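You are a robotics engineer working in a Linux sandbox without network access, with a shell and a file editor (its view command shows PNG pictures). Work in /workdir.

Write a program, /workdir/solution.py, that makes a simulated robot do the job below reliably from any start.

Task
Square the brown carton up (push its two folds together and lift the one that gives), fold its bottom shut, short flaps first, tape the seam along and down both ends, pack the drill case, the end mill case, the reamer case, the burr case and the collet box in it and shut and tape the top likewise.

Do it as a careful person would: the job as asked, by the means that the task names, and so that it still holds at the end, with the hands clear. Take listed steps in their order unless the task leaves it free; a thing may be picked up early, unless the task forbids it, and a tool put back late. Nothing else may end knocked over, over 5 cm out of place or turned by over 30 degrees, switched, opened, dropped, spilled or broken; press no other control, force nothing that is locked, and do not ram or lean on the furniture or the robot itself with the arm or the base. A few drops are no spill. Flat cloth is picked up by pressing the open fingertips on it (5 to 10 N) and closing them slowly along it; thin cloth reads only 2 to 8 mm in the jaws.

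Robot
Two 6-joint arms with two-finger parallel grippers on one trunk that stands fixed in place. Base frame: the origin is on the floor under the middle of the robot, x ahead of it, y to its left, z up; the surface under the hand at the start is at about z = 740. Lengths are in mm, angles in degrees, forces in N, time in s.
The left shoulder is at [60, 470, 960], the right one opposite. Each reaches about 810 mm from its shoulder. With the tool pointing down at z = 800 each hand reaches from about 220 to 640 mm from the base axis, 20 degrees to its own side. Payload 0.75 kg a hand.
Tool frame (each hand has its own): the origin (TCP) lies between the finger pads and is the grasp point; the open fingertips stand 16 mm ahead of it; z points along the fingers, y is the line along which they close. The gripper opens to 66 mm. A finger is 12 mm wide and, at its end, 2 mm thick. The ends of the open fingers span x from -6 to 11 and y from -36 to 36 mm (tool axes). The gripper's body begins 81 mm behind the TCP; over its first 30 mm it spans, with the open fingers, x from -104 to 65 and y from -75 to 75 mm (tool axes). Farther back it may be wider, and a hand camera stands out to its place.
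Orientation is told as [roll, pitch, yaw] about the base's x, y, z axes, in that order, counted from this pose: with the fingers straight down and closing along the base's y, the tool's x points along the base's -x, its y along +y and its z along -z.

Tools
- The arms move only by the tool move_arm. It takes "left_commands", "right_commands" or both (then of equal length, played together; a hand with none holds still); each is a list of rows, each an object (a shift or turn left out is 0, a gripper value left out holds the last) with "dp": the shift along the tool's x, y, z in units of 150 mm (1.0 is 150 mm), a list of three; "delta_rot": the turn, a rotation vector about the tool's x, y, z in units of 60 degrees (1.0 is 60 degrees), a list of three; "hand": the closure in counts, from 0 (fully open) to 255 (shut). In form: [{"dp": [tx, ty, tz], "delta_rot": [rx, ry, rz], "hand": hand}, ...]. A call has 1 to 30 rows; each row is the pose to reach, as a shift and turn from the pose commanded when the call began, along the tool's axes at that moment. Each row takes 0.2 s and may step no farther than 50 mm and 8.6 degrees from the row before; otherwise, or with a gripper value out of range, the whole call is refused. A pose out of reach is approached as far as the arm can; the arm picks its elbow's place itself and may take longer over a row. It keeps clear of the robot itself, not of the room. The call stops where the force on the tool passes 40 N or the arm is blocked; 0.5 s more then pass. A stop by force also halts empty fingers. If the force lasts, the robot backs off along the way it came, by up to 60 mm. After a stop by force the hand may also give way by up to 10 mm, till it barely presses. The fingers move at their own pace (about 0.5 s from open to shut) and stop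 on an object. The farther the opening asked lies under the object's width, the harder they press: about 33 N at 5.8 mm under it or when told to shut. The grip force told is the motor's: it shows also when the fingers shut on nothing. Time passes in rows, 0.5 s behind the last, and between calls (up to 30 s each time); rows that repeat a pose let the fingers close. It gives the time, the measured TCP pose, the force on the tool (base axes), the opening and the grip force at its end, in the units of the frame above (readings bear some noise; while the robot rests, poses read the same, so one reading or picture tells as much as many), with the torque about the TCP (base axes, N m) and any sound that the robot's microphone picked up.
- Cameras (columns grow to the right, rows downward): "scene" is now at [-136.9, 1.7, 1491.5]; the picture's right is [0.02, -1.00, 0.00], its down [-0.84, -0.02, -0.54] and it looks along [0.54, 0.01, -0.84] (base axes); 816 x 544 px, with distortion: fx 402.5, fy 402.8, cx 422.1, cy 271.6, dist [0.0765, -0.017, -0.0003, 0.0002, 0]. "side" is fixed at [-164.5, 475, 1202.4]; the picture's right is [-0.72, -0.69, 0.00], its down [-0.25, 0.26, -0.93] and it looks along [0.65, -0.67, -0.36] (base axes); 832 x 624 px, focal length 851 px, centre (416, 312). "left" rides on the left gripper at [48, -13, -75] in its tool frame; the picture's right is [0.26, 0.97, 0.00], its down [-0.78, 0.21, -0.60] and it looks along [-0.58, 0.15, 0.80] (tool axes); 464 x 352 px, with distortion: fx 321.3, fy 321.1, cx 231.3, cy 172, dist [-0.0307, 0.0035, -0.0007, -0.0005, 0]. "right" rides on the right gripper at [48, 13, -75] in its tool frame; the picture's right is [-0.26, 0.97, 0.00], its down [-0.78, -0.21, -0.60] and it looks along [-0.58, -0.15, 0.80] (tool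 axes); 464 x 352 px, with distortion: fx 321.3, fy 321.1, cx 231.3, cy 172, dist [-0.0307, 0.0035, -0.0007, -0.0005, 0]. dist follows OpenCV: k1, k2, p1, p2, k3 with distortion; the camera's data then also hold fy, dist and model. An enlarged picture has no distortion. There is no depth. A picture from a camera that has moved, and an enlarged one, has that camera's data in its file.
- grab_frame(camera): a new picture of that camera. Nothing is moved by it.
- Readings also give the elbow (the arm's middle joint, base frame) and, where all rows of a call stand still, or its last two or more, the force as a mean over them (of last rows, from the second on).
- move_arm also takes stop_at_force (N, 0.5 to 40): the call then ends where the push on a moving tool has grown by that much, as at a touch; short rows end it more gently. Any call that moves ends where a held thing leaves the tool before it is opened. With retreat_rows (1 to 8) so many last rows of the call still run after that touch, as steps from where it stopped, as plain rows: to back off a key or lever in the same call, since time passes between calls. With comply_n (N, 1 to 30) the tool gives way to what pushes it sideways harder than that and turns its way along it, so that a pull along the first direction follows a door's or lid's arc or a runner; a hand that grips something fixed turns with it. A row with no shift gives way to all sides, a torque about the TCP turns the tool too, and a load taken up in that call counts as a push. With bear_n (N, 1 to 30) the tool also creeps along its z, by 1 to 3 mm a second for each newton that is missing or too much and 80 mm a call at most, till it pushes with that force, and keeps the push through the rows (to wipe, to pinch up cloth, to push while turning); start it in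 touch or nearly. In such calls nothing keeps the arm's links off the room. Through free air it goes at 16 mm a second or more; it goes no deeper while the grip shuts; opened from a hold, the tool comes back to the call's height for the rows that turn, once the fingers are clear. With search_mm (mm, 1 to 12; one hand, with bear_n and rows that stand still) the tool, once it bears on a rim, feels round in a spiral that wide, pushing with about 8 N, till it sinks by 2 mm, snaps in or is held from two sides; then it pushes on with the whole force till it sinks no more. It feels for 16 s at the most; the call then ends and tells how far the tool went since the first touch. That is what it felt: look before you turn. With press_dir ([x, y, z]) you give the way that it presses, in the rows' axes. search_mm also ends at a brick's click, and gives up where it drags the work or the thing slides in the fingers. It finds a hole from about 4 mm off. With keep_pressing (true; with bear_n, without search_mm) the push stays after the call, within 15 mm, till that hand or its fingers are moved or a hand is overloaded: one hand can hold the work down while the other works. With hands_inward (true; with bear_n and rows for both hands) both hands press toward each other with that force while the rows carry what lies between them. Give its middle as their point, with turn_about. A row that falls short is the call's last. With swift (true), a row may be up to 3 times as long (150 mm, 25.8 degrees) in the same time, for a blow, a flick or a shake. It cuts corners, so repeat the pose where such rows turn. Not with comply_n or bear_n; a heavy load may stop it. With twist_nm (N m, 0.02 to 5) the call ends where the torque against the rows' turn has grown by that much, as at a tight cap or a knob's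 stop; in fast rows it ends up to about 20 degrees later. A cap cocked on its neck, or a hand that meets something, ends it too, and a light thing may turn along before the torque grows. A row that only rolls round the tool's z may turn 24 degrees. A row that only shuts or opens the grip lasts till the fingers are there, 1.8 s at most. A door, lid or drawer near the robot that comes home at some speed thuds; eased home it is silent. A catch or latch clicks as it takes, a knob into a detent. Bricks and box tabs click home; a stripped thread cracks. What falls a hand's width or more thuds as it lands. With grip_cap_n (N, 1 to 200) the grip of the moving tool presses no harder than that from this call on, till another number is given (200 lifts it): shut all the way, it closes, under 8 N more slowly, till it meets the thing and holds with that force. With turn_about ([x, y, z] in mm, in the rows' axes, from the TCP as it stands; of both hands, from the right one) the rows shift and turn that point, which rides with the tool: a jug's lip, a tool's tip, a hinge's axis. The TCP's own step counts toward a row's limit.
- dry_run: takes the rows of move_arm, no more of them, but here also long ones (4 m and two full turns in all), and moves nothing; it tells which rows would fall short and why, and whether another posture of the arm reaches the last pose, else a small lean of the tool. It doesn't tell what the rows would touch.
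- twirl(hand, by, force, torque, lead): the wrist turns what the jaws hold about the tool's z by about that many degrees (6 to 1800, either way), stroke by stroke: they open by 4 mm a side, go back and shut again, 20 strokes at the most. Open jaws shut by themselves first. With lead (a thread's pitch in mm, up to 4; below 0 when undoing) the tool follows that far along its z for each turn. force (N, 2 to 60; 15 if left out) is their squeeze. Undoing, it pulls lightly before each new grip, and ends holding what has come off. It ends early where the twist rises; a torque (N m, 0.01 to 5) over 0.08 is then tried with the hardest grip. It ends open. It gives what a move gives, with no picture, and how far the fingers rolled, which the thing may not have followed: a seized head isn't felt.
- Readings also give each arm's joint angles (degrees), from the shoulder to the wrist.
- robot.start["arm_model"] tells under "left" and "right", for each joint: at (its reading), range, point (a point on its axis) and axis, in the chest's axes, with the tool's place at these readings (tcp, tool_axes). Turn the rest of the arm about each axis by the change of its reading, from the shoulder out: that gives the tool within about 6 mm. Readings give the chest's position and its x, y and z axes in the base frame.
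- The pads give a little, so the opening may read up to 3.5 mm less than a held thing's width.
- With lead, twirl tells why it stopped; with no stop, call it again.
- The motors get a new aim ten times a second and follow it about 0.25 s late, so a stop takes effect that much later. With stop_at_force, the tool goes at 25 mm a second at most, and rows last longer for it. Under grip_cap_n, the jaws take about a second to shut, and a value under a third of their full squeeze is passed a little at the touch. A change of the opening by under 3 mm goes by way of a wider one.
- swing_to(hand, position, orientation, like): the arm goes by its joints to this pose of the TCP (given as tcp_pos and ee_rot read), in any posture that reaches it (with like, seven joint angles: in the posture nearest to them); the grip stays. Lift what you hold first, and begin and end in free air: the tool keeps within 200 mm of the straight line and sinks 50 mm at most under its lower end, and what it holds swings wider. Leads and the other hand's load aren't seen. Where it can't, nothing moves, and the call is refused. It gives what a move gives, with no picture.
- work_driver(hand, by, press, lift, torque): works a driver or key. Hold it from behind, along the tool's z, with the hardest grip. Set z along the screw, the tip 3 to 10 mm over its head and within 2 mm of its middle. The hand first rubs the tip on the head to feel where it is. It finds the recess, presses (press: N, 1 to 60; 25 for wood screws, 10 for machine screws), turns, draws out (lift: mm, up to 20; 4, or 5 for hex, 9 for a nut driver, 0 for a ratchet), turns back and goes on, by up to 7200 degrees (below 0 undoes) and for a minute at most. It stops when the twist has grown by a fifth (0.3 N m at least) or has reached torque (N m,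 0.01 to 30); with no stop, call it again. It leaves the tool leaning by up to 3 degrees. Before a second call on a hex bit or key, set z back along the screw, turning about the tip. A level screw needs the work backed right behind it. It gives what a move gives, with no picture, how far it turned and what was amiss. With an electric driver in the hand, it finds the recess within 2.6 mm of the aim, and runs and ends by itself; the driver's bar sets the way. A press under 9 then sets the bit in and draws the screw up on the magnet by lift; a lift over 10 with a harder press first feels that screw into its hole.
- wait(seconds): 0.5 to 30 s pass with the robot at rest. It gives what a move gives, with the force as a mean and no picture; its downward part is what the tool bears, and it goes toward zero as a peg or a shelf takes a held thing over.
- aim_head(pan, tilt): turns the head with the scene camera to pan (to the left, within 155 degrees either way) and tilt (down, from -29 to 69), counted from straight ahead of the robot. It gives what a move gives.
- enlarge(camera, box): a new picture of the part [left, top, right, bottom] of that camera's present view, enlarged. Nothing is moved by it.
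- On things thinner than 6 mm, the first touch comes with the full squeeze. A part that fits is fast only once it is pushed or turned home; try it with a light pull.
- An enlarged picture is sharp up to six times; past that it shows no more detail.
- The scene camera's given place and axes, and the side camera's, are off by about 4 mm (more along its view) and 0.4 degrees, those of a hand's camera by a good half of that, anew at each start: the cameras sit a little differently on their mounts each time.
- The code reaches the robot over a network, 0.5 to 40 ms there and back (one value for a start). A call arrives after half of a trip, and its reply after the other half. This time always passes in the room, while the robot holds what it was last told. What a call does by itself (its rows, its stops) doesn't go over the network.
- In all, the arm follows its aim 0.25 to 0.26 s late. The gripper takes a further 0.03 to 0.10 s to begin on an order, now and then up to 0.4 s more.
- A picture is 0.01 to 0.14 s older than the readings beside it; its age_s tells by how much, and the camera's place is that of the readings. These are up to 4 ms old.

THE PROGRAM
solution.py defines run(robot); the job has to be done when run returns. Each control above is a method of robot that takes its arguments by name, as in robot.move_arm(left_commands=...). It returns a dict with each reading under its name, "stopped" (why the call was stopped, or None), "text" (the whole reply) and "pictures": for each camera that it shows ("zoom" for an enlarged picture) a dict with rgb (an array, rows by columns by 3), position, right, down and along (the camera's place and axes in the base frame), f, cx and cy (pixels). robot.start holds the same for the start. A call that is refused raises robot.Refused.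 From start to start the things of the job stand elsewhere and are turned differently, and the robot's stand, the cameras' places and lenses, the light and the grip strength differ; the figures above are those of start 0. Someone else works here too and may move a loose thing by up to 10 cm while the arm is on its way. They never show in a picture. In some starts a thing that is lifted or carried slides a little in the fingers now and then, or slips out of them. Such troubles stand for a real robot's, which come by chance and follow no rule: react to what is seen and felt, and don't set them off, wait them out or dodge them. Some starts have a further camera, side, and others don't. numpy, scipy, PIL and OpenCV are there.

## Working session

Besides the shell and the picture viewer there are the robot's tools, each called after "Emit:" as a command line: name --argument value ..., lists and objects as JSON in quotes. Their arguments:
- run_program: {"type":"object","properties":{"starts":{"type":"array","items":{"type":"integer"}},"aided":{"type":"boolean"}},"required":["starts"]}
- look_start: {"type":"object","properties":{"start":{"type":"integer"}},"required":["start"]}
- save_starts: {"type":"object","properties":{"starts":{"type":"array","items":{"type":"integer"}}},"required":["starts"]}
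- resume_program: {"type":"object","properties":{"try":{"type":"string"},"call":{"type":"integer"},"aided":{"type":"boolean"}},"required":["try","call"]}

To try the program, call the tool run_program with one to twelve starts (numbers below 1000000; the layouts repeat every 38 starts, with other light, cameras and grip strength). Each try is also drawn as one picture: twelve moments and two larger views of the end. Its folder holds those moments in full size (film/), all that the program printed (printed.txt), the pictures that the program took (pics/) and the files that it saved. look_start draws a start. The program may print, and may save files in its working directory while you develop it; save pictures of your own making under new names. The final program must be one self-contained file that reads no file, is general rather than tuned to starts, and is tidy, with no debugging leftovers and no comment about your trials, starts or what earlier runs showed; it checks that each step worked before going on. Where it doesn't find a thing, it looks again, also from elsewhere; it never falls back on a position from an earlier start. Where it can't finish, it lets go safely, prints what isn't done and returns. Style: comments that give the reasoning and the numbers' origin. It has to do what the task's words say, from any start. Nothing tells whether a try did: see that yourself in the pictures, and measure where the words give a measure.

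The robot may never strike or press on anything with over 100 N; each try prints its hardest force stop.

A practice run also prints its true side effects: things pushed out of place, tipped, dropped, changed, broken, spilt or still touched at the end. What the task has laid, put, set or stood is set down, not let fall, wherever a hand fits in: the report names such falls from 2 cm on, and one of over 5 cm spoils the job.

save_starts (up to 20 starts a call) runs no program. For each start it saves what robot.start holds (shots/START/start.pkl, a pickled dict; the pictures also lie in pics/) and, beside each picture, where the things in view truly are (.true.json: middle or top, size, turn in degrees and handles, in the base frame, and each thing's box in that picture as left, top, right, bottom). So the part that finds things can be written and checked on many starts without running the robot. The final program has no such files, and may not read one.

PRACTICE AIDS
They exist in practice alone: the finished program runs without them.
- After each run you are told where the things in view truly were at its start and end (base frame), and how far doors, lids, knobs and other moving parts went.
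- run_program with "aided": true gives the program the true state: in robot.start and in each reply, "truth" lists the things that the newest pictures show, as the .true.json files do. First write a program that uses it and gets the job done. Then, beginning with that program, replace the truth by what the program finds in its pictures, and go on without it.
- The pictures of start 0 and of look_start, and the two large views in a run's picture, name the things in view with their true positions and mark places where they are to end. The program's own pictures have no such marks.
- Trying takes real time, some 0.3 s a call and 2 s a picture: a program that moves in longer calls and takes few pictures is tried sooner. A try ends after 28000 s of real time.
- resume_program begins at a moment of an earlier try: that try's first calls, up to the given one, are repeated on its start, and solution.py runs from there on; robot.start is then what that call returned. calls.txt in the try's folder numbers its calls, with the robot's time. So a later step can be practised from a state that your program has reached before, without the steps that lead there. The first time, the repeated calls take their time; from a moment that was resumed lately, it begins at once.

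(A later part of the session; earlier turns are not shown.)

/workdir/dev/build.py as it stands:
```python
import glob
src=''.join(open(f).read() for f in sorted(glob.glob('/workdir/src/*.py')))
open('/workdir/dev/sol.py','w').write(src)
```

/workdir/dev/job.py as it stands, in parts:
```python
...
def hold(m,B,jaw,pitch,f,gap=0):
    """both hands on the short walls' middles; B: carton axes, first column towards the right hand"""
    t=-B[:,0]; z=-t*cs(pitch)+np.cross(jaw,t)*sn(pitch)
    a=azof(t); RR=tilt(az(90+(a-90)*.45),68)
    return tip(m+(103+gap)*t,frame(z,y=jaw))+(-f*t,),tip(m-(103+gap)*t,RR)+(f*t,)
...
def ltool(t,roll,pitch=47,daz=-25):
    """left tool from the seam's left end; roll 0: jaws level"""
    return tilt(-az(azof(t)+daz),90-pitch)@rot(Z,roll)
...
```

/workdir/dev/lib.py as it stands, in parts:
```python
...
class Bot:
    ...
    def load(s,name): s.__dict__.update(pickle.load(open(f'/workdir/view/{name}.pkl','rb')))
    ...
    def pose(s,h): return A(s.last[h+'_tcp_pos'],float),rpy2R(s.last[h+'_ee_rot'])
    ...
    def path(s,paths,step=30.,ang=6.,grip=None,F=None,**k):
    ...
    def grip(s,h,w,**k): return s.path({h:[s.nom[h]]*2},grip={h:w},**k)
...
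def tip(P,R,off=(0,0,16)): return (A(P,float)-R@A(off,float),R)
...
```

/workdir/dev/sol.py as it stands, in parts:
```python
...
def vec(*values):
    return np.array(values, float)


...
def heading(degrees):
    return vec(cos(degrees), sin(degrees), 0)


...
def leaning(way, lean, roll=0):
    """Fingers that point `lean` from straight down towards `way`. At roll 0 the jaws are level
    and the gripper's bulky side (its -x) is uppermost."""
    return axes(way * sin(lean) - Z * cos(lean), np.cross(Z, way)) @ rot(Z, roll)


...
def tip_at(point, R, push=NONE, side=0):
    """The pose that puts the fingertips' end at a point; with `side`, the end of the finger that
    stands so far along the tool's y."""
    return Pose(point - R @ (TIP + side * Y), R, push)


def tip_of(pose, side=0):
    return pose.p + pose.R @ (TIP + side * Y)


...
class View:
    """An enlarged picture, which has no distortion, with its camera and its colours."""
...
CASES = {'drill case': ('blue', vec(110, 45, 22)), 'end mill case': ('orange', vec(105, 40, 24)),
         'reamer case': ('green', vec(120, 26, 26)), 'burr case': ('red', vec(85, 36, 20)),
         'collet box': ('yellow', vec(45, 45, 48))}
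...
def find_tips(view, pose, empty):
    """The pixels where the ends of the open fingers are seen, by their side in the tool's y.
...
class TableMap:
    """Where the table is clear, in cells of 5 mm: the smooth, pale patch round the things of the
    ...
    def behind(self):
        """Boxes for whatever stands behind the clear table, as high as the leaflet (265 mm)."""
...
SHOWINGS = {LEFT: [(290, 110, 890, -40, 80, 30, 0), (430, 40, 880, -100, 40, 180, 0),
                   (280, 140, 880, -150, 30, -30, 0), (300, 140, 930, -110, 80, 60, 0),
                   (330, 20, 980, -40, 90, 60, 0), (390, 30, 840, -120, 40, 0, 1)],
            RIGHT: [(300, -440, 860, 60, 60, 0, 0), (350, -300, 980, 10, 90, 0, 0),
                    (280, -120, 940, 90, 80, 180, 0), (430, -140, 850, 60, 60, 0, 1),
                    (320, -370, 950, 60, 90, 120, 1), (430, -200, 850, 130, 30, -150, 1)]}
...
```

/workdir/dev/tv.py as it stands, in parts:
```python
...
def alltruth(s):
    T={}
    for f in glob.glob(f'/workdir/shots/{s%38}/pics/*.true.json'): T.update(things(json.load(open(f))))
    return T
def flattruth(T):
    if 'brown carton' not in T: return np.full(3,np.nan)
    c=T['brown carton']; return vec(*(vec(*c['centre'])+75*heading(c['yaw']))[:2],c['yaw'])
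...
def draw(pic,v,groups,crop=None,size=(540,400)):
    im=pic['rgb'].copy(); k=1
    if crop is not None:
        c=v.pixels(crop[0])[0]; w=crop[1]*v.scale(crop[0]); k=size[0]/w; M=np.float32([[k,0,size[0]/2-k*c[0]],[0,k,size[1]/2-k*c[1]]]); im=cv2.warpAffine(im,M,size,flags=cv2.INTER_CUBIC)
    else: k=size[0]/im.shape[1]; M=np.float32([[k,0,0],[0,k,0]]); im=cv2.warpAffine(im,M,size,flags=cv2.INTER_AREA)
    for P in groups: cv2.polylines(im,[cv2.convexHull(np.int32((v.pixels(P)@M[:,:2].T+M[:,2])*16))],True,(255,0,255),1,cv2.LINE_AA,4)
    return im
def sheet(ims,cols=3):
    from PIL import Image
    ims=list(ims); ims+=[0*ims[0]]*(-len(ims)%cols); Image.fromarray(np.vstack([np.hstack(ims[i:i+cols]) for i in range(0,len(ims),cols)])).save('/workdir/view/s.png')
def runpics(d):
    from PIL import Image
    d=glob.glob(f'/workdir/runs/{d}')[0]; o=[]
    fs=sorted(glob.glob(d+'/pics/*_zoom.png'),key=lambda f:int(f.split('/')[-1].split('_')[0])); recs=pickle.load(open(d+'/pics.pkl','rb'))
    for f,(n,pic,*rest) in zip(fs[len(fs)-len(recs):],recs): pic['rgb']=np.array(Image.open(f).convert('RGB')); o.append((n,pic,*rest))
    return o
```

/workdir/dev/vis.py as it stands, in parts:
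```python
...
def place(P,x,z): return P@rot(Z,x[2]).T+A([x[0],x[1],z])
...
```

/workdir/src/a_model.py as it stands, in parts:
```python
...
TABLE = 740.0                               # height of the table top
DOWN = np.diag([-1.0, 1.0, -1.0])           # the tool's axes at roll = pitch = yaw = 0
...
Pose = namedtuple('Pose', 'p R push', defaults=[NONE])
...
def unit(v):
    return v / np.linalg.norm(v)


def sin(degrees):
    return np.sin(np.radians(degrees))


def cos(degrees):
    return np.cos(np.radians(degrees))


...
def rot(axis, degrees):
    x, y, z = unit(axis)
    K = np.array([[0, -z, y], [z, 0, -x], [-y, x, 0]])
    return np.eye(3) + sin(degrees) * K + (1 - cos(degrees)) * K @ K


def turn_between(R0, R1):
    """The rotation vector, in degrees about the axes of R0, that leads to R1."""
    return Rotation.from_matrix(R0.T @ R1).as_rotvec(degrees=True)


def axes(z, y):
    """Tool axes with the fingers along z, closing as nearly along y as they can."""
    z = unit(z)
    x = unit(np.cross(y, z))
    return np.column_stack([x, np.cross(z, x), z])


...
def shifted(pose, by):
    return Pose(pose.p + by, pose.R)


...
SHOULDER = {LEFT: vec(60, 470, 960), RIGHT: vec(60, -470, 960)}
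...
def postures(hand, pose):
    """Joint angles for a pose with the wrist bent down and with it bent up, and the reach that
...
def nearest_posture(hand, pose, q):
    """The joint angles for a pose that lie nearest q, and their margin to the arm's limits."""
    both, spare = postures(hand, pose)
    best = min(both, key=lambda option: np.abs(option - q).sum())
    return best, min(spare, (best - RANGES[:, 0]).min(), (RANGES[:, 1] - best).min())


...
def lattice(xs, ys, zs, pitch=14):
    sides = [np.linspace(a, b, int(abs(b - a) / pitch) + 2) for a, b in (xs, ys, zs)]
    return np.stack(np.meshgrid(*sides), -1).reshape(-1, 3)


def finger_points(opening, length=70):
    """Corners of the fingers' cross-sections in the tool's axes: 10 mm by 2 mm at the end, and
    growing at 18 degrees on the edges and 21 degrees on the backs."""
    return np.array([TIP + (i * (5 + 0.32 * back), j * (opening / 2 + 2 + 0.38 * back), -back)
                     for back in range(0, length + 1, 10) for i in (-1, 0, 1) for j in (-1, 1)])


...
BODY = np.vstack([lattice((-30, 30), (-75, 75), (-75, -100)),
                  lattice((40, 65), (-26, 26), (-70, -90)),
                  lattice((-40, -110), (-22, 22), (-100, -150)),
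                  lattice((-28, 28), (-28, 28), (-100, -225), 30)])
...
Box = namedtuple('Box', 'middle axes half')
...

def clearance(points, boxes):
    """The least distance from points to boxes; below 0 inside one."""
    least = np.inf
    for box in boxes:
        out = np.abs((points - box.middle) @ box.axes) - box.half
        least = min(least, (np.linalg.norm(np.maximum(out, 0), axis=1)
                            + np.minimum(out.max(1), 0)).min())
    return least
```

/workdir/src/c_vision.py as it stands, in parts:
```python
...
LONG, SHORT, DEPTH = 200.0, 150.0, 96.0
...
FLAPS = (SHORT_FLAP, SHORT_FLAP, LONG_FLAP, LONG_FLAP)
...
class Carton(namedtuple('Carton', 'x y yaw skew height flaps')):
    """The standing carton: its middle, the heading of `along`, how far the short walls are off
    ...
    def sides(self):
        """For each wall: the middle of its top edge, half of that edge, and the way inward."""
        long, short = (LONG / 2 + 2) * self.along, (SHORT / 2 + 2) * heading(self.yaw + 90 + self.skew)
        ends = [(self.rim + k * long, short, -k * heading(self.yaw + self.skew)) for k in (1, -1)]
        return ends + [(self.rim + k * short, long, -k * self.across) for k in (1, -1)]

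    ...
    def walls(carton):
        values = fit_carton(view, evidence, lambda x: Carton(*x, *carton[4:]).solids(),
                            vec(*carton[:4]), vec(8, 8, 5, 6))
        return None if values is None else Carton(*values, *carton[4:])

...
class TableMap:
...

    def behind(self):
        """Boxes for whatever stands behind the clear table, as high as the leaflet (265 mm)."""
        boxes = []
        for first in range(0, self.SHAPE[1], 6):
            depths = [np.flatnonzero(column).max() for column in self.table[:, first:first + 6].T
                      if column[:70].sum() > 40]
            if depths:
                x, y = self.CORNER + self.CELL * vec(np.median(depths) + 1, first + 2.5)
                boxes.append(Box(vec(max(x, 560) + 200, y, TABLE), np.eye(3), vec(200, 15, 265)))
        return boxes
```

```bash
cd /workdir; cat > dev/t6.py <<'E'
from tv import *
ims=[]
for s in sys.argv[1:]:
    P=runpics('046_start'+s); e=View(P[-1][1]); w=e.white
    for i,(n,pic,now) in enumerate(P[1:13]):
        h=HANDS[i%2]; v=View(pic,w); x,y,z,way,lean,roll,bent=SHOWINGS[h][i//2]; pose=tip_at(vec(x,y,z), leaning(heading(way), lean, roll)); f=find_tips(v,pose,e)
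        im=pic['rgb'].copy()
        for sd,px in f.items(): cv2.circle(im,np.int32(px).tolist(),9,(255,0,255),2)
        pic['rgb']=im; ims.append(draw(pic,v,[],(tip_of(pose),150),(260,220)))
sheet(ims,6)
E
rm -f view/s.png; cd dev; python3 t6.py 20 25 16
```

```text
(no output)
```

View /workdir/view/s.png

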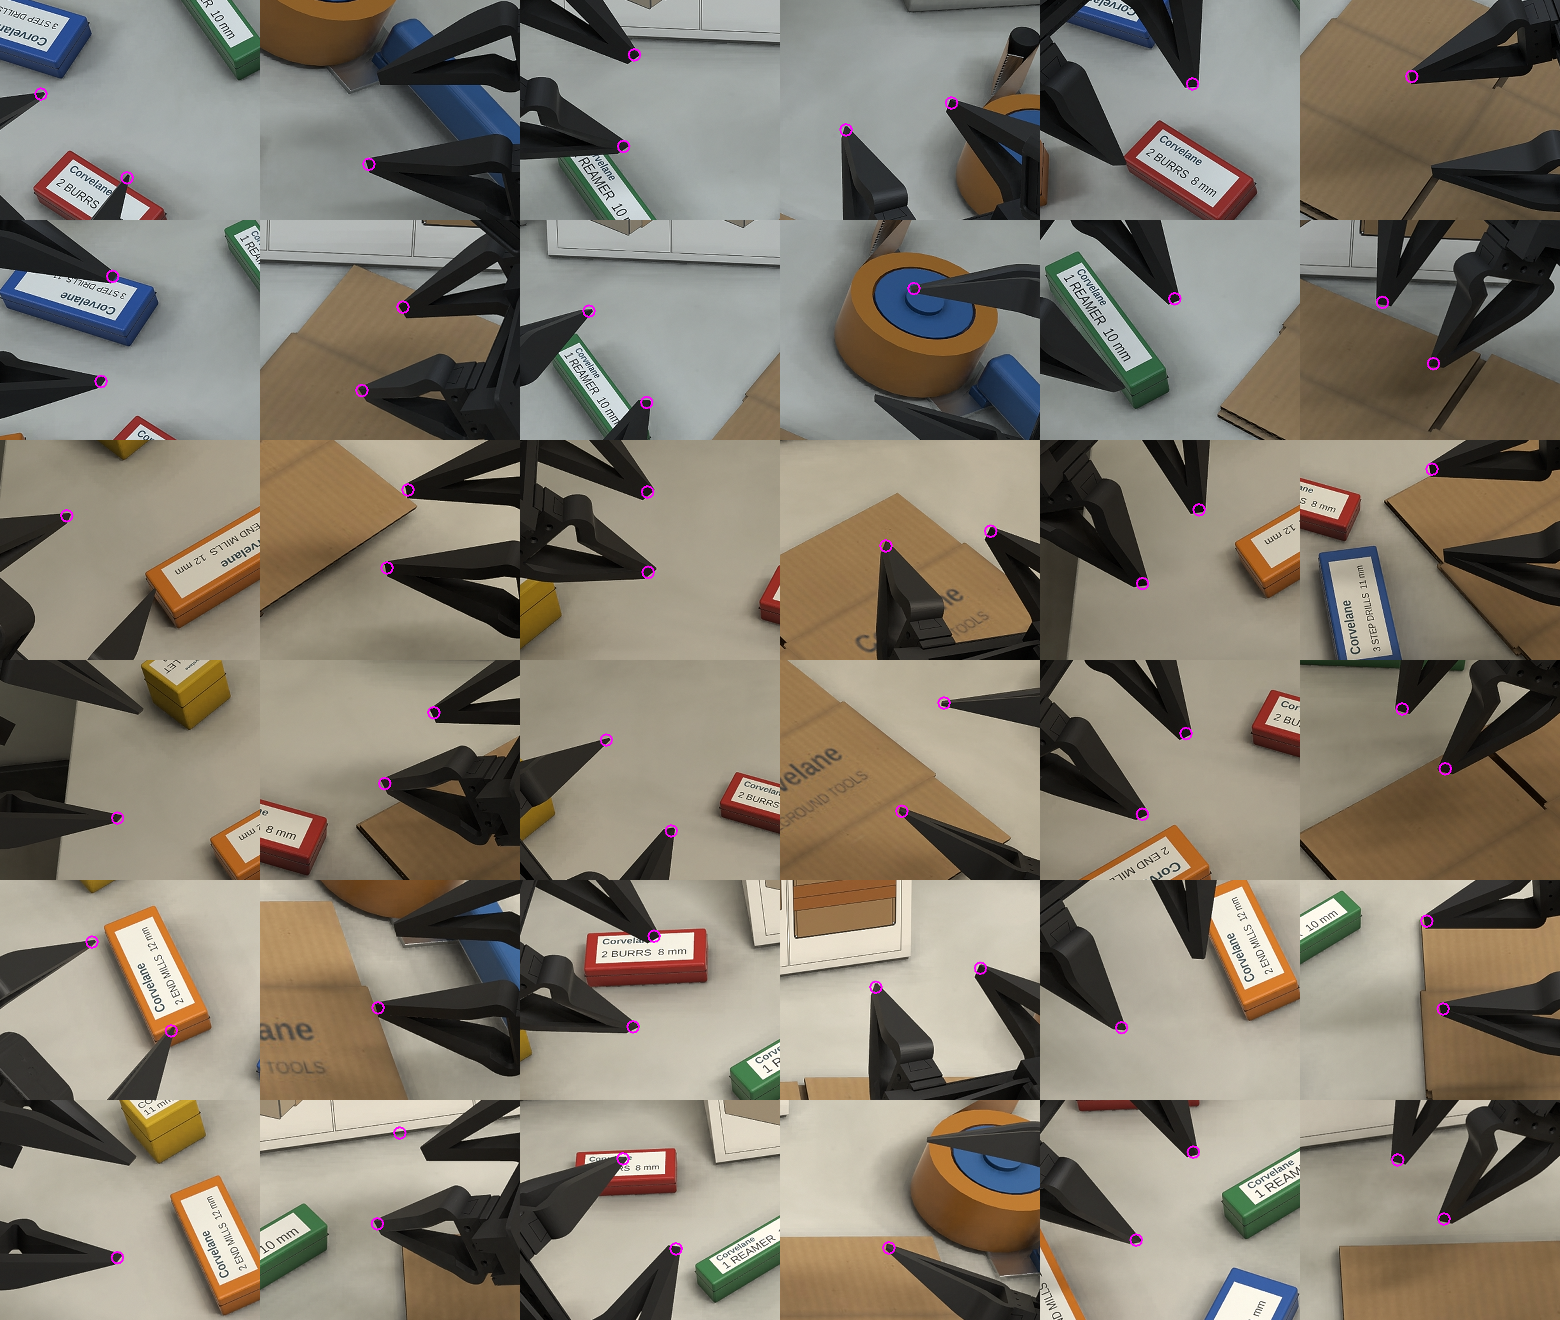

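```bash
cd /workdir; grep -n -A4 -E "^def (sc|tilt|frame|tip|az|azof|handpts|apart|plate)\b" dev/lib.py | head -60; grep -n -E "^R0|def (go|by|path|learn|enter|grip|go2)\b" -A3 dev/lib.py | head -60; python3 - <<'E'
import sys; sys.path.insert(0,'dev')
from tv import *
for s in range(38):
    T=alltruth(s); f=flattruth(T); g=T.get('blue tape gun',{})
    print(s,np.int32(np.nan_to_num(f)),'gun',np.int32(g.get('centre',[0,0])[:2]),g.get('yaw'),' '.join('%s(%d,%d,%d)'%(n[0],*T[n]['centre'][:2],T[n]['yaw']) for n in CASES if n in T))
E
```

```text
138:def tilt(d,deg,flip=False):
139-    """tool leaning so that the tips point along horizontal d; big camera mount on top"""
140-    z=unit(d)*np.sin(np.radians(deg))-Z*np.cos(np.radians(deg))
141-    x=-(unit(d)*np.cos(np.radians(deg))+Z*np.sin(np.radians(deg)))
142-    return frame(z,x=-x if flip else x)
143:def tip(P,R,off=(0,0,16)): return (A(P,float)-R@A(off,float),R)
144-def cs(d): return np.cos(np.radians(d))
145-def sn(d): return np.sin(np.radians(d))
146-def dev(fn):
147-    def run(robot):
--
153:def az(d): return A([cs(d),sn(d),0.])
154:def sc(d,t,s=1): return tilt(d,t)@rot(Z,90*s)
155-def boxpose(b):
156-    """true frame: centre of the four walls, columns b (long), a (bottom->top), n ; wall angle"""
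157-    T={k.replace('brown carton','').strip():v for k,v in b.now.items() if k.startswith('brown')}
158-    th=[T[k]['now'] for k in ('left wall','right wall') if k in T]+[180-T[k]['now'] for k in ('back wall',) if k in T]
--
178:def azof(v): return np.degrees(np.arctan2(v[1],v[0]))
179-def _blk(x,y,z): return [[a,b,c] for a in x for b in y for c in z]
180-BODY={'rail':A(_blk((-30,30),(-75,0,75),(-75,-100)),float),'cam':A(_blk((40,65),(-25,25),(-70,-90)),float),'mount':A(_blk((-40,-110),(-22,22),(-100,-150)),float),'wrist':A(_blk((-28,28),(-28,28),(-150,-225)),float)}
181:def plate(p,R):
182-    o={}
183-    for k,P in BODY.items():
184-        W=p+P@R.T; d=np.maximum(0,np.column_stack([W[:,0]-180,W[:,2]-833])); o[k]=round(np.where(d.any(1),np.linalg.norm(d,axis=1),np.maximum(W[:,0]-180,W[:,2]-833)).min())
185-    return o
--
187:def handpts(h,w=0):
188-    cy=-13 if h==L_ else 13
189-    P=[_grid((-30,30),(-75,75),(-75,-100)),_grid((40,65),(cy-13,cy+13),(-70,-90)),_grid((-40,-110),(-22,22),(-100,-150)),_grid((-28,28),(-28,28),(-100,-225))]
190-    P+=[A([[sx*(6+d*.32),sy*(w/2+2+d*.38),16-d] for sx in(-1,0,1) for sy in(-1,1)]) for d in range(0,80,10)]
191-    return np.vstack(P)
192:def apart(l,r):
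193-    from scipy.spatial import cKDTree
194-    return round(cKDTree(l[0]+handpts(L_)@l[1].T).query(r[0]+handpts(R_,60)@r[1].T)[0].min())
45:    def path(s,paths,step=30.,ang=6.,grip=None,F=None,**k):
46-        hs=list(paths); n=len(paths[hs[0]]); rows={h:[] for h in hs}; cur={h:s.nom[h] for h in hs}; cf={h:s.F[h] for h in hs}
47-        for i in range(n):
48-            m=1; nf={}
--
92:    def enter(s,h,poses,w=None):
93-        """go to poses[0] in the wrist posture in which the rest can follow"""
94-        p,R=poses[0][:2]; direct=s.trace(h,poses,s.qd[h])
95-        qs=ik(h,p,R)[0]; sc_=[s.trace(h,poses,q) for q in qs]; q=qs[int(np.argmax(sc_))]
--
111:    def learn(s,*hs):
112-        for h in hs: s.bias[h]=s.bias[h]+ikn(h,*s.nom[h],s.q(h))-ikn(h,*s.pose(h),s.q(h))
113:    def go(s,h,p=None,R=None,w=None,fix=0,F=None,**k):
114-        p=s.nom[h][0] if p is None else A(p,float); R=s.nom[h][1] if R is None else R
115-        r=s.path({h:[(p,R)]},grip=None if w is None else {h:w},F=None if F is None else {h:F},**k)
116-        for _ in range(fix):
--
119:    def go2(s,l,r,wl=None,wr=None,fix=0,**k):
120-        g={h:w for h,w in zip(H,(wl,wr)) if w is not None}
121-        P={'left':[l],'right':[r]}
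122-        o=s.path(P,grip=g,**k)
--
126:    def by(s,h,d,**k): return s.go(h,s.nom[h][0]+A(d,float),**k)
127:    def grip(s,h,w,**k): return s.path({h:[s.nom[h]]*2},grip={h:w},**k)
128-    def grab(s,c): return s.call('grab_frame',camera=c)['pictures'][c]
129-    def zoom(s,c,P,size):
130-        pic=s.pics[c]; uv=proj(pic,P)[0]; hh,ww=pic['rgb'].shape[:2]
0 [ 455 -351  -82] gun [0 0] None d(347,-48,27) e(417,79,-27) r(510,-49,66) b(599,130,26) c(475,209,-87)
1 [ 478 -260  -76] gun [ 466 -519] 26.0 d(316,-6,39) e(331,156,160) r(609,-37,-107) b(479,86,76) c(573,118,172)
2 [ 404 -168  -39] gun [0 0] None d(403,314,-107) e(349,184,9) r(418,69,-48) b(589,222,-120) c(302,80,-85)
3 [ 444 -148  -83] gun [0 0] None d(443,242,-17) e(648,266,12) r(330,166,176) b(357,362,90) c(486,162,-6)
4 [ 396 -337  -84] gun [0 0] None d(349,-57,-40) e(398,50,163) r(533,-36,-38) b(344,133,-3) c(515,60,113)
5 [ 385 -260  -90] gun [0 0] None d(345,5,0) e(316,162,98) r(591,-49,111) b(532,224,-44) c(395,214,-60)
6 [ 357 -223  -66] gun [0 0] None d(352,212,-70) e(355,33,-140) r(587,-93,153) b(543,42,145) c(450,121,-6)
7 [ 362 -219  -88] gun [ 534 -526] 25.0 d(458,216,14) e(317,180,82) r(515,71,-84) b(631,80,-41) c(612,310,-148)
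8 [ 502 -275  -99] gun [0 0] None d(285,-77,100) e(375,50,-85) r(413,-42,-5) b(476,41,-136) c(578,6,-96)
9 [ 451 -372  -15] gun [0 0] None d(381,-153,15) e(363,-45,-16) r(576,-154,-114) b(456,132,120) c(478,7,-91)
10 [ 469 -187  -91] gun [0 0] None d(468,66,-168) e(513,278,56) r(606,50,117) b(622,170,-32) c(467,159,161)
11 [ 359 -223  -89] gun [0 0] None d(397,59,83) e(397,236,0) r(520,131,36) b(654,170,15) c(516,266,139)
12 [ 379 -325  -76] gun [0 0] None d(337,134,165) e(420,43,-163) r(420,-83,34) b(546,-131,123) c(576,10,-116)
13 [ 485 -181  -84] gun [0 0] None d(403,89,82) e(324,167,100) r(610,237,149) b(625,97,157) c(530,125,-106)
14 [ 447 -319  -96] gun [0 0] None d(406,50,152) e(505,-48,89) r(535,193,3) b(346,-102,171) c(589,91,158)
15 [ 366 -376  -73] gun [ 385 -641] 7.0 d(347,-126,-163) e(320,48,-90) r(494,-118,-154) b(475,-22,175) c(421,61,160)
16 [0 0 0] gun [0 0] None d(339,3,-29) e(390,116,20) r(473,-60,-60) b(575,49,-95) c(511,161,-57)
17 [ 526 -270  -93] gun [0 0] None d(374,-119,95) e(479,5,-20) r(341,156,20) b(461,152,0) c(378,-15,-66)
18 [0 0 0] gun [0 0] None d(352,-23,94) e(338,89,157) r(495,15,116) b(310,193,17) c(612,48,38)
19 [ 493 -254  -95] gun [0 0] None d(576,-22,-174) e(355,96,-27) r(633,168,86) b(435,183,-170) c(559,231,143)
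20 [ 388 -213 -130] gun [0 0] None d(482,215,62) e(334,293,94) r(476,65,-154) b(322,144,-131) c(603,226,64)
21 [ 421 -196  -47] gun [0 0] None d(401,183,29) e(579,344,102) r(350,76,-175) b(559,101,-12) c(603,227,106)
22 [ 404 -158  -61] gun [0 0] None d(364,111,-78) e(534,304,-76) r(525,158,-3) b(369,302,11) c(563,-25,38)
23 [ 505 -358  -72] gun [0 0] None d(466,29,31) e(332,48,-160) r(633,-132,-72) b(388,155,149) c(432,-60,-11)
24 [ 398 -198  -75] gun [0 0] None d(471,42,5) e(327,98,176) r(579,182,-52) b(572,24,-93) c(444,195,63)
25 [ 444 -338  -63] gun [0 0] None d(365,-93,2) e(362,71,120) r(638,-217,80) b(477,-64,-117) c(502,147,133)
26 [ 468 -220  -90] gun [0 0] None d(639,294,-131) e(322,185,55) r(502,188,175) b(587,70,131) c(451,97,-91)
27 [0 0 0] gun [0 0] None d(468,291,106) e(385,46,176) r(549,44,150) b(581,160,-120) c(283,-54,76)
28 [ 356 -388 -126] gun [0 0] None d(409,-96,-28) e(360,99,-95) r(611,-116,100) b(477,71,107) c(291,-50,26)
29 [ 421 -310  -58] gun [0 0] None d(355,-1,-150) e(579,192,93) r(368,128,159) b(661,-106,-14) c(529,42,-144)
30 [ 420 -265    1] gun [0 0] None d(545,26,30) e(364,46,153) r(518,-73,-15) b(362,187,131) c(491,140,-107)
31 [ 422 -369  -98] gun [0 0] None d(343,-20,-21) e(351,104,-65) r(366,-99,10) b(487,-29,33) c(534,110,-96)
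32 [ 435 -331 -106] gun [0 0] None d(329,-58,-77) e(413,179,83) r(626,-161,-66) b(564,140,-120) c(546,-20,43)
33 [ 373 -236  -72] gun [0 0] None d(524,59,-10) e(353,167,-166) r(464,309,-147) b(465,164,-108) c(617,144,-49)
34 [ 432 -137  -77] gun [0 0] None d(472,144,-87) e(502,323,-127) r(638,231,14) b(320,191,-66) c(614,320,-37)
35 [ 492 -142  -70] gun [0 0] None d(454,86,176) e(429,178,-156) r(623,63,169) b(584,307,173) c(305,149,-135)
36 [ 530 -329   16] gun [ 455 -646] 8.0 d(452,-78,126) e(599,113,-76) r(488,90,146) b(330,1,-1) c(316,-109,-152)
37 [ 482 -283  -67] gun [0 0] None d(428,-54,-1) e(340,44,-159) r(616,-70,173) b(532,69,-71) c(426,202,-92)
```

```bash
cd /workdir; python3 - <<'E'
import sys; sys.path.insert(0,'dev')
from tv import *
N=set()
for s in range(38):
    T=alltruth(s); o={k:v for k,v in T.items() if k not in CASES and not k.startswith('brown')}; N|=set(o)
    if s in(7,15,20): print(s,o)
print(N)
for f in sorted(glob.glob('runs/046_start*/map.pkl')):
    (v,_),th=pickle.load(open(f,'rb')); M=TableMap(v,th); print(f,[(int(b.middle[1]),int(b.middle[0]-200)) for b in M.behind()])
ims=[]
from PIL import Image
for s in (20,28,2,5,6,11):
    im=np.array(Image.open(glob.glob(f'shots/{s}/pics/*side.png')[0]).convert('RGB')) if glob.glob(f'shots/{s}/pics/*side.png') else np.array(Image.open(glob.glob(f'shots/{s}/pics/*scene.png')[0]).convert('RGB'))
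    ims.append(cv2.resize(im,(520,380)))
sheet(ims,3)
E
```

```text
7 {'blue tape gun': {'name': 'blue tape gun', 'centre': [534.0, -526.0, 769.0], 'size': [307.0, 125.0, 58.0], 'yaw': 25.0, 'tilt': 0, 'foot_top_z': [740.0, 798.0], 'handles': [[456.0, -582.0, 769.0]]}}
15 {'blue tape gun': {'name': 'blue tape gun', 'centre': [385.0, -641.0, 769.0], 'size': [307.0, 125.0, 58.0], 'yaw': 7.0, 'tilt': 0, 'foot_top_z': [740.0, 798.0], 'handles': [[294.0, -669.0, 769.0]]}}
20 {}
{'leaflet', 'blue tape gun'}
runs/046_start16/map.pkl [(-787, 687), (-757, 670), (-727, 665), (-697, 665), (-667, 612), (-637, 635), (-607, 665), (-577, 675), (-547, 720), (-517, 800), (-487, 722), (-457, 637), (-427, 592), (-397, 580), (-367, 580), (-337, 580), (-307, 575), (-277, 575), (-247, 575), (-217, 570), (-187, 570), (-157, 570), (-127, 570), (-97, 565), (-67, 565), (-37, 560), (-7, 595), (22, 655), (52, 660), (82, 665), (112, 660), (142, 650), (172, 657), (202, 660), (232, 655), (262, 660), (292, 677), (322, 710)]
runs/046_start20/map.pkl [(-727, 800), (-697, 775), (-667, 737), (-637, 640), (-607, 640), (-577, 595), (-547, 595), (-517, 655), (-487, 660), (-457, 780), (-427, 800), (-397, 790), (-367, 705), (-337, 627), (-307, 560), (-277, 560), (-247, 560), (-217, 587), (-187, 612), (-157, 620), (-127, 587), (-97, 590), (-67, 590), (-37, 600), (-7, 605), (22, 610), (52, 610), (82, 620), (112, 655), (142, 665), (172, 662), (202, 690), (232, 700), (262, 692), (292, 655), (322, 655), (352, 790), (382, 790), (412, 790)]
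runs/046_start25/map.pkl [(-787, 645), (-757, 715), (-727, 715), (-697, 720), (-667, 737), (-637, 795), (-607, 792), (-577, 730), (-547, 720), (-517, 717), (-487, 720), (-457, 715), (-427, 715), (-397, 710), (-367, 707), (-337, 710), (-307, 705), (-277, 700), (-247, 700), (-217, 710), (-187, 715), (-157, 720), (-127, 760), (-97, 800), (-67, 800), (-37, 800), (-7, 800), (22, 715), (52, 705), (82, 705), (112, 710), (142, 710), (172, 722), (202, 742), (232, 760)]
```

View /workdir/view/s.png

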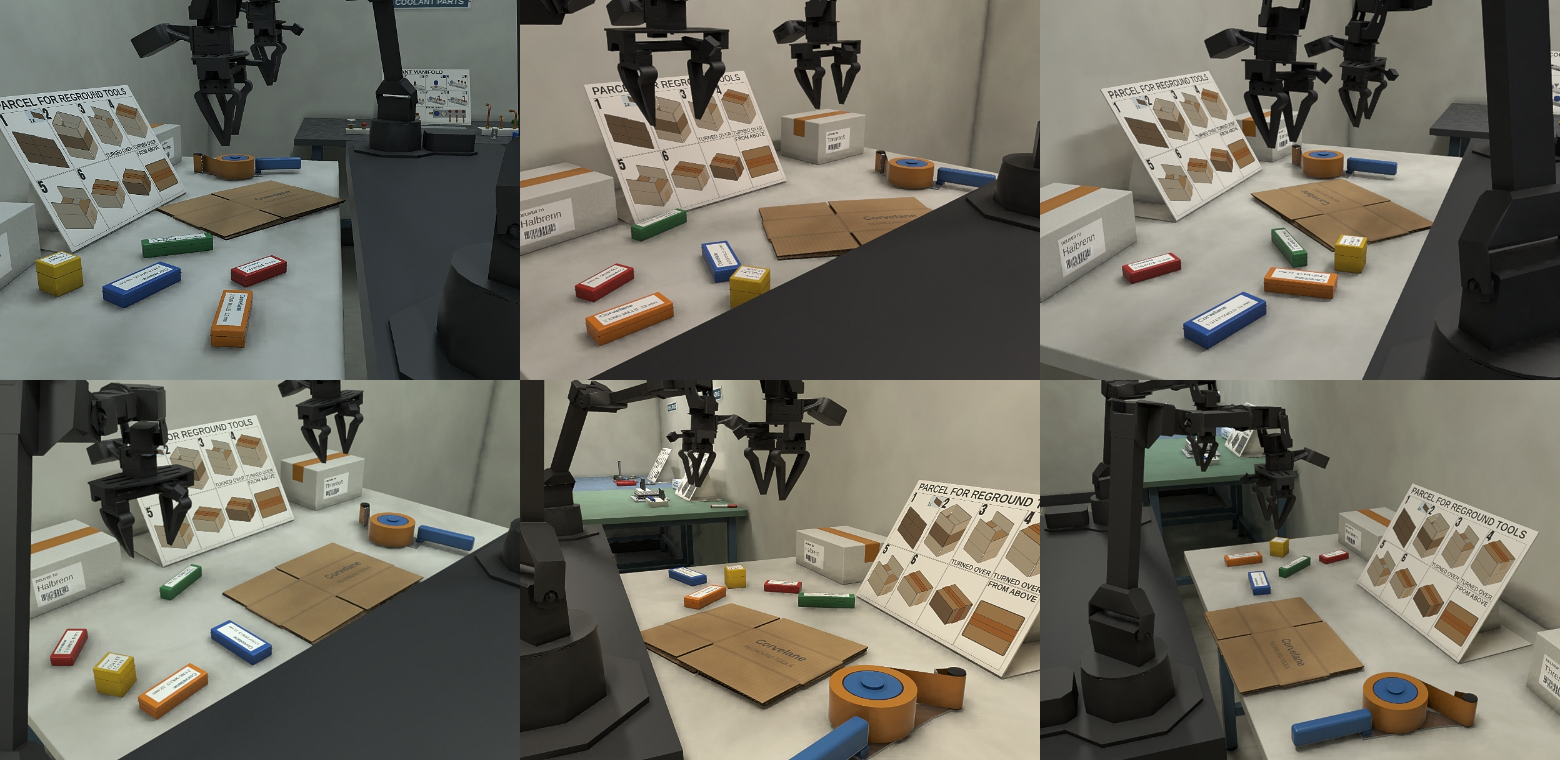

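```bash
cd /workdir; cat > src/e_paths.py <<'E'


# ---------------------------------------------------------------------------------------------
# Where the hands go on the carton

# The rim's height when the carton stands on its bottom, and when it stands on its open flaps.
UPRIGHT, ON_FLAPS = TABLE + 98, TABLE + 172

# The carton is folded and taped where both hands reach over it, and turned so that the right
# wrist can take the gun round both ends. It is packed where both hands reach its floor.
FOLDING = Carton(385, -85, 140, 0, ON_FLAPS, (0, 0, 0, 0))
PACKING = Carton(352, 0, 92, 0, UPRIGHT, (0, 0, -65, -65))

FLAT = lattice((-175, 175), (-123, 123), (0, 10), 35)       # points of the flat carton


def pressing_flat(place, height=0, push=0):
    """The open jaws on the middle of the flat carton, which is 12 mm thick there."""
    return tip_at(vec(*place[:2], TABLE + 12 + height), rot(Z, place[2] + 90) @ DOWN, -push * Z)


def squaring(place, angle, push=0, inward=0):
    """The left hand against the flat carton's left fold and the right hand on its right one,
    which has risen on an arc by `angle`. They push together along the diagonal, and the right
    one also `inward` along its wall. The carton has first been slid 10 mm against the left."""
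    way, middle = heading(place[2]), vec(*place[:2], TABLE)
    fold = middle - ((LONG + SHORT) / 2 + 10) * way
    wall = way * cos(angle) + Z * sin(angle)
    corner = fold + LONG * way + 3.5 * Z + SHORT * wall
    diagonal = unit(corner - fold)
    lean = np.interp(angle, [0, 90, 135], [35, 42, 28])
    return (tip_at(fold + Z, leaning(way, 40 + angle / 15, -90), 0.8 * push * (diagonal @ way) * way - 3 * Z),
            tip_at(corner, leaning(-way, lean, 90), -push * diagonal - inward * wall))


def holding(middle, yaw, roll, pitch, push=0, gap=0):
    """Both hands pressing on the middles of the short walls. The right fingertips are a pivot;
    the open left jaws, which lie across at `roll` 0, turn the carton about its length. The left
    fingers point `pitch` away from the side that is uppermost at roll 0."""
    along = heading(yaw)
    jaws = rot(along, roll) @ heading(yaw - 90)
    fingers = -along * cos(pitch) - np.cross(jaws, along) * sin(pitch)
    reach = (LONG / 2 + 3 + gap) * along
    return (tip_at(middle + reach, axes(fingers, jaws), -push * along),
            tip_at(middle - reach, leaning(heading(90 + 0.45 * (yaw - 90)), 68), push * along))


def standing_up(middle, yaw, roll, push=0, gap=0):
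    """A quarter turn takes the top, which lies away from the robot, down."""
    return holding(middle, yaw, roll, 22 * cos(roll), push, gap)


def turning_over(middle, yaw, roll, push=0, gap=0):
    """A half turn from roll 180 to 0. The pitch keeps the left wrist over the table and within
    its range."""
    return holding(middle, yaw, roll, np.interp(cos(roll), [-1, 1], [-42, 35]), push, gap)


def short_flaps(carton, inward, height, opening=56):
    """Each hand with its inner finger at a short flap, measured from that flap's crease. The
    other finger stays outside the wall, and the gripper's bulk is beside the carton."""
    poses = []
    for hinge, _, way in carton.sides[:2]:
        R = leaning(way, 12, -90) @ rot(Y, -4)
        poses.append(tip_at(hinge + inward * way + (height - 3) * Z, R,
                            side=np.sign(R[:, 1] @ way) * opening / 2))
    return poses


def on_flap(carton, side, angle, radius, gap=0):
    """The point `gap` off the outer face of a flap at an angle, and that face's normal."""
    hinge, _, inward = carton.sides[side]
    normal = Z * sin(angle) - inward * cos(angle)
    return hinge + inward + radius * (Z * cos(angle) + inward * sin(angle)) + (2 + gap) * normal, normal


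NEAR, FAR = 2, 3


def long_flaps(carton, angle, push=0, gap=0, beyond=0, roll=None):
    """The right fingertips on the near long flap and one open left finger on the far one. Once
    these are flat, the left hand rolls to 0, which puts a finger on each. Under flaps that are
    spread the hands come in flatter and more from the side."""
    spread = [-70, 0]
    radius = np.interp(angle, spread, [58, 50]) + beyond
    (far, out_far), (near, out_near) = (on_flap(carton, side, angle, radius, gap) for side in (FAR, NEAR))
    way = -heading(carton.yaw - np.interp(angle, spread, [60, 25]))
    left = leaning(way, 43, np.interp(angle, [0, 90], [-100, -60]) if roll is None else roll)
    right = leaning(-carton.across, np.interp(angle, spread + [90], [45, 36, 30]), 90)
    return (tip_at(far + 25 * carton.along, left, -push * out_far, side=31),
            tip_at(near - 5 * carton.along, right, -push * out_near))


def spreading(carton, angle, pushes=(0, 0), gap=0, beyond=0):
    """The shut left fingers inside the far long flap and the open right ones inside the near
    one, which they bend outward by `angle`. Their taper keeps them off a flap that is upright."""
    poses = []
    for side, push, taper in zip((FAR, NEAR), pushes, (13, 22)):
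        inside = 2 + gap + np.interp(angle, [0, 30, 90], [taper, 9, 2])
        point, normal = on_flap(carton, side, -angle, 57 + beyond, -inside)
        if side == FAR:
            R = leaning(-carton.along, 25, -90)
        else:
            R, point = leaning(-carton.across, np.interp(angle, [0, 60], [24, 5]), 180), point + 5 * carton.along
        poses.append(tip_at(point, R, push * normal))
    return poses


# In the gun's frame: the axle of the roller, and the tool on the handle. The fingers lean
# towards the roller, so that they are near the gun's middle and clear of its roll.
ROLLER, GUN_WEIGHT = vec(141.5, -50.5, 0), 5.4
GUN_SHAPE = [((-91, -17.5, 0), (122, 20, 34)), ((69, 0, -2), (168, 125, 54))]


def gun_grip(lean):
    return Pose(vec(-50, -17.5, -1), axes(vec(sin(lean), 0, -cos(lean)), -Y))


def gunning(carton, grip, along, height, tilt, push=(0, 0)):
    """The tool when the gun's roller is `along` the seam and `height` over the rim, and pushes
    along and up. The handle points at the roller in the direction `tilt`: 270 is straight down."""
    frame = np.column_stack([carton.along * cos(angle) + Z * sin(angle) for angle in (tilt, tilt - 90)]
                            + [carton.across])
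    lever, force = frame @ (ROLLER - grip.p), push[0] * carton.along + push[1] * Z
    return Pose(carton.rim + along * carton.along + height * Z - lever, frame @ grip.R,
                np.r_[force, np.cross(lever / 1000, force)])


# ---------------------------------------------------------------------------------------------
# Where the hands go with the cases

# Each case lies across the carton: its place along and across, the height of what it rests on,
# and its tilt while it is put in, which keeps the finger rail off the short flap. Only flat
# cases lie at the ends, since the short flaps have to be bent down that far to stay shut.
SLOTS = {'drill case': (-56, -8, 0, 22), 'end mill case': (56, -8, 0, -22), 'reamer case': (0, -5, 0, 0),
         'burr case': (0, 22, 26, 0), 'collet box': (0, -46, 26, 0)}

# A way to hold a case: the turn from the case's length to the way in which the fingers lean,
# that lean and one to the side, and how far they are ahead of its middle.
Grasp = namedtuple('Grasp', 'turn lean sideways ahead')


def grasps(name, packing):
    """For packing, the fingers lean so that the bulky side passes over the far wall. Otherwise
    they may lean until the hand's camera nears the table."""
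    size = CASES[name][1]
    turns, ahead = range(0, 360, 90 if size[0] < 55 else 180), min(25, size[0] / 2 - 17)
    if packing:
        return [Grasp(turn, lean, 0, ahead) for turn in turns for lean in (20, 15, 25, 10)]
    return [Grasp(turn, lean, sideways, k * ahead) for sideways in (0, -8, 8, -16, 16) for k in (0, -1, 1)
            for lean in (10, 0, 20, -10, 30, -20, 40, 50) for turn in turns]


def in_hand(name, grasp):
    """The tool in the axes of a case whose x is the way of the lean, from its underside's middle."""
    size = CASES[name][1]
    height = max(8, size[2] - 30) + (size[1] / 2 + 4) * abs(sin(grasp.sideways))
    return tip_at(vec(grasp.ahead, 0, height), rot(X, grasp.sideways) @ leaning(X, grasp.lean))


def on_table(name, grasp, place):
    tool, turn = in_hand(name, grasp), rot(Z, place[2] + grasp.turn)
    return Pose(vec(*place[:2], TABLE) + turn @ tool.p, turn @ tool.R)


def in_carton(name, grasp, carton, height=0, share=1):
    """The tool with a case `height` over its slot; with `share` 0, level over the middle."""
    along, across, rest, tilt = SLOTS[name]
    up = Z * cos(share * tilt) + carton.along * sin(share * tilt)
    frame = np.column_stack([-carton.across, np.cross(carton.across, up), up])
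    height += rest - (DEPTH - 4) + CASES[name][1][1] / 2 * abs(sin(share * tilt))
    middle = carton.rim + share * along * carton.along + across * carton.across + height * Z
    tool = in_hand(name, grasp)
    return Pose(middle + frame @ tool.p, frame @ tool.R)


def case_box(name, place):
    size = CASES[name][1]
    return Box(vec(*place[:2], TABLE + size[2] / 2), rot(Z, place[2]), size / 2)


def carton_boxes(carton):
    """The four walls and their flaps."""
    boxes = []
    for (hinge, half, inward), angle, length in zip(carton.sides, carton.flaps, FLAPS):
        for way, size in ((-Z, carton.height - TABLE), (Z * cos(angle) + inward * sin(angle), length)):
            boxes.append(Box(hinge + size / 2 * way, axes(way, half), vec(2, np.linalg.norm(half), size / 2)))
    return boxes


def hand_points(pose, opening):
    return pose.p + np.vstack([BODY, finger_points(opening)]) @ pose.R.T


def ease(hand, pose, opening, obstacles):
    """The room (mm or degrees) that a hand has at a pose with its wrist bent down: to its arm's
    limits, to the wrist's singularity and to the obstacles."""
    q = postures(hand, pose)[0][0]
    spare = min(nearest_posture(hand, pose, q)[1], q[4] - 10)
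    return spare - 100 if spare < 4 else min(2 * spare, clearance(hand_points(pose, opening), obstacles))


def lifting(hand, pose, height):
    """From a grasp straight up, and on up towards the shoulder, where the arm reaches higher."""
    inward = unit((SHOULDER[hand] - pose.p) * (1, 1, 0))
    return [pose, shifted(pose, 45 * Z), shifted(pose, height * (Z + 0.2 * inward))]
E
python3 - <<'E'
s=open('/workdir/src/c_vision.py').read()
a=s.index('    def behind(self)')
s=s[:a]+'''    def behind(self):
        """Boxes for whatever stands behind the clear table: a parcel (95 mm high), or the
        leaflet (265 mm), which leans back."""
        boxes = []
        for first in range(0, self.SHAPE[1], 6):
            depths = [68 + np.argmin(column[68:]) for column in self.table[:, first:first + 6].T
                      if column[:68].sum() > 40]
            if depths:
                x, y = self.CORNER + self.CELL * vec(np.median(depths), first + 2.5)
                boxes += [Box(vec(max(x, 560) + 200 + back, y, TABLE), np.eye(3), vec(200, 15, height))
                          for back, height in ((0, 95), (45, 265))]
        return boxes
'''
open('/workdir/src/c_vision.py','w').write(s)
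s=open('/workdir/src/a_model.py').read()
a=s.index('def clearance')
s=s[:a]+'''def clearance(points, boxes):
    """The least distance from points to boxes, up to 60 mm; below 0 inside one."""
    least, middle = 60.0, points.mean(0)
    radius = np.linalg.norm(points - middle, axis=1).max()
    for box in boxes:
        if np.max(np.abs((middle - box.middle) @ box.axes) - box.half) - radius < least:
            out = np.abs((points - box.middle) @ box.axes) - box.half
            least = min(least, (np.linalg.norm(np.maximum(out, 0), axis=1)
                                + np.minimum(out.max(1), 0)).min())
    return least
'''
open('/workdir/src/a_model.py','w').write(s)
E
python3 dev/build.py; cat > dev/t7.py <<'E'
from tv import *
import lib as O, job as J
def cmp(tag,new,old):
    print(tag,[ (round(np.linalg.norm(tip_of(n,0)-3*n.R[:,0]-(o[0]+16*o[1][:,2]))),round(np.linalg.norm(turn_between(n.R,o[1])))) for n,o in zip(new,old)])
m=vec(400,-100,820); B0=np.column_stack([-Y,X,Z])
for ph in (0,45,90):
    B=rot(Z,30)@rot(Y,ph)@B0; cmp('up',standing_up(m,120,ph),J.hold(m,B,B[:,1],-22*cos(ph),0))
for ph in (0,60,180):
    B=rot(Z,30)@rot(Y,-ph)@B0; cmp('over',turning_over(m,120,180-ph),J.hold(m,B,-B[:,1],np.interp(cos(ph),[-1,1],[-35,42]),0))
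C=FOLDING; c,t,s=C.rim,C.along,C.across; o=[]
for sg in (1,-1):
    i=-sg*t; R=O.frame(i*sin(12)-Z*cos(12),x=-s if sg>0 else s)@rot(Y,-4); o.append(O.tip(c-3*Z+sg*102*t+10*i+20*Z,R,(0,np.sign(R[:,1]@i)*28,16)))
cmp('short',short_flaps(C,10,20),o)
o=[];ph=40
for sg in (-1,1):
    u=Z*cos(ph)+sg*s*sin(ph); n=sg*s*cos(ph)-Z*sin(ph); ln=np.interp(ph,[0,60],[24,5])
    R=O.frame(-s*sin(ln)-Z*cos(ln),x=-s) if sg>0 else O.frame(-t*sin(25)-Z*cos(25),x=s)
    o.append(O.tip(c+sg*76*s+(5*t if sg>0 else 0)+57*u-(np.interp(ph,[0,30,90],[22 if sg>0 else 13,9,2]))*n,R))
cmp('splay',spreading(C,ph),o)
R0_=J.ltool(t,0); sy=-np.sign(R0_[:,1]@s); print(sy,np.sign((J.ltool(t,90)[:,1]*-sy)[2]), turn_between(J.ltool(t,-100),long_flaps(C,0)[0].R))
for p in turning_over(vec(352,0,790),92,0,0,25): P=hand_points(p,60); print(P[P[:,2]<800].min(0),P[P[:,2]<800].max(0))
E
cd dev; python3 t7.py
```

```text
up [(3, 0), (3, 0)]
up [(3, 0), (3, 0)]
up [(3, 0), (3, 0)]
over [(3, 0), (3, 0)]
over [(3, 0), (3, 0)]
over [(3, 0), (3, 0)]
short [(3, 180), (3, 180)]
splay [(3, 0), (3, 0)]
1.0 -1.0 [ 0. -0. -0.]
[298.9 123.9 785.9] [393.2 243.  798.8]
[ 283.  -249.8  764.7] [ 432.9 -125.5  799.1]
```

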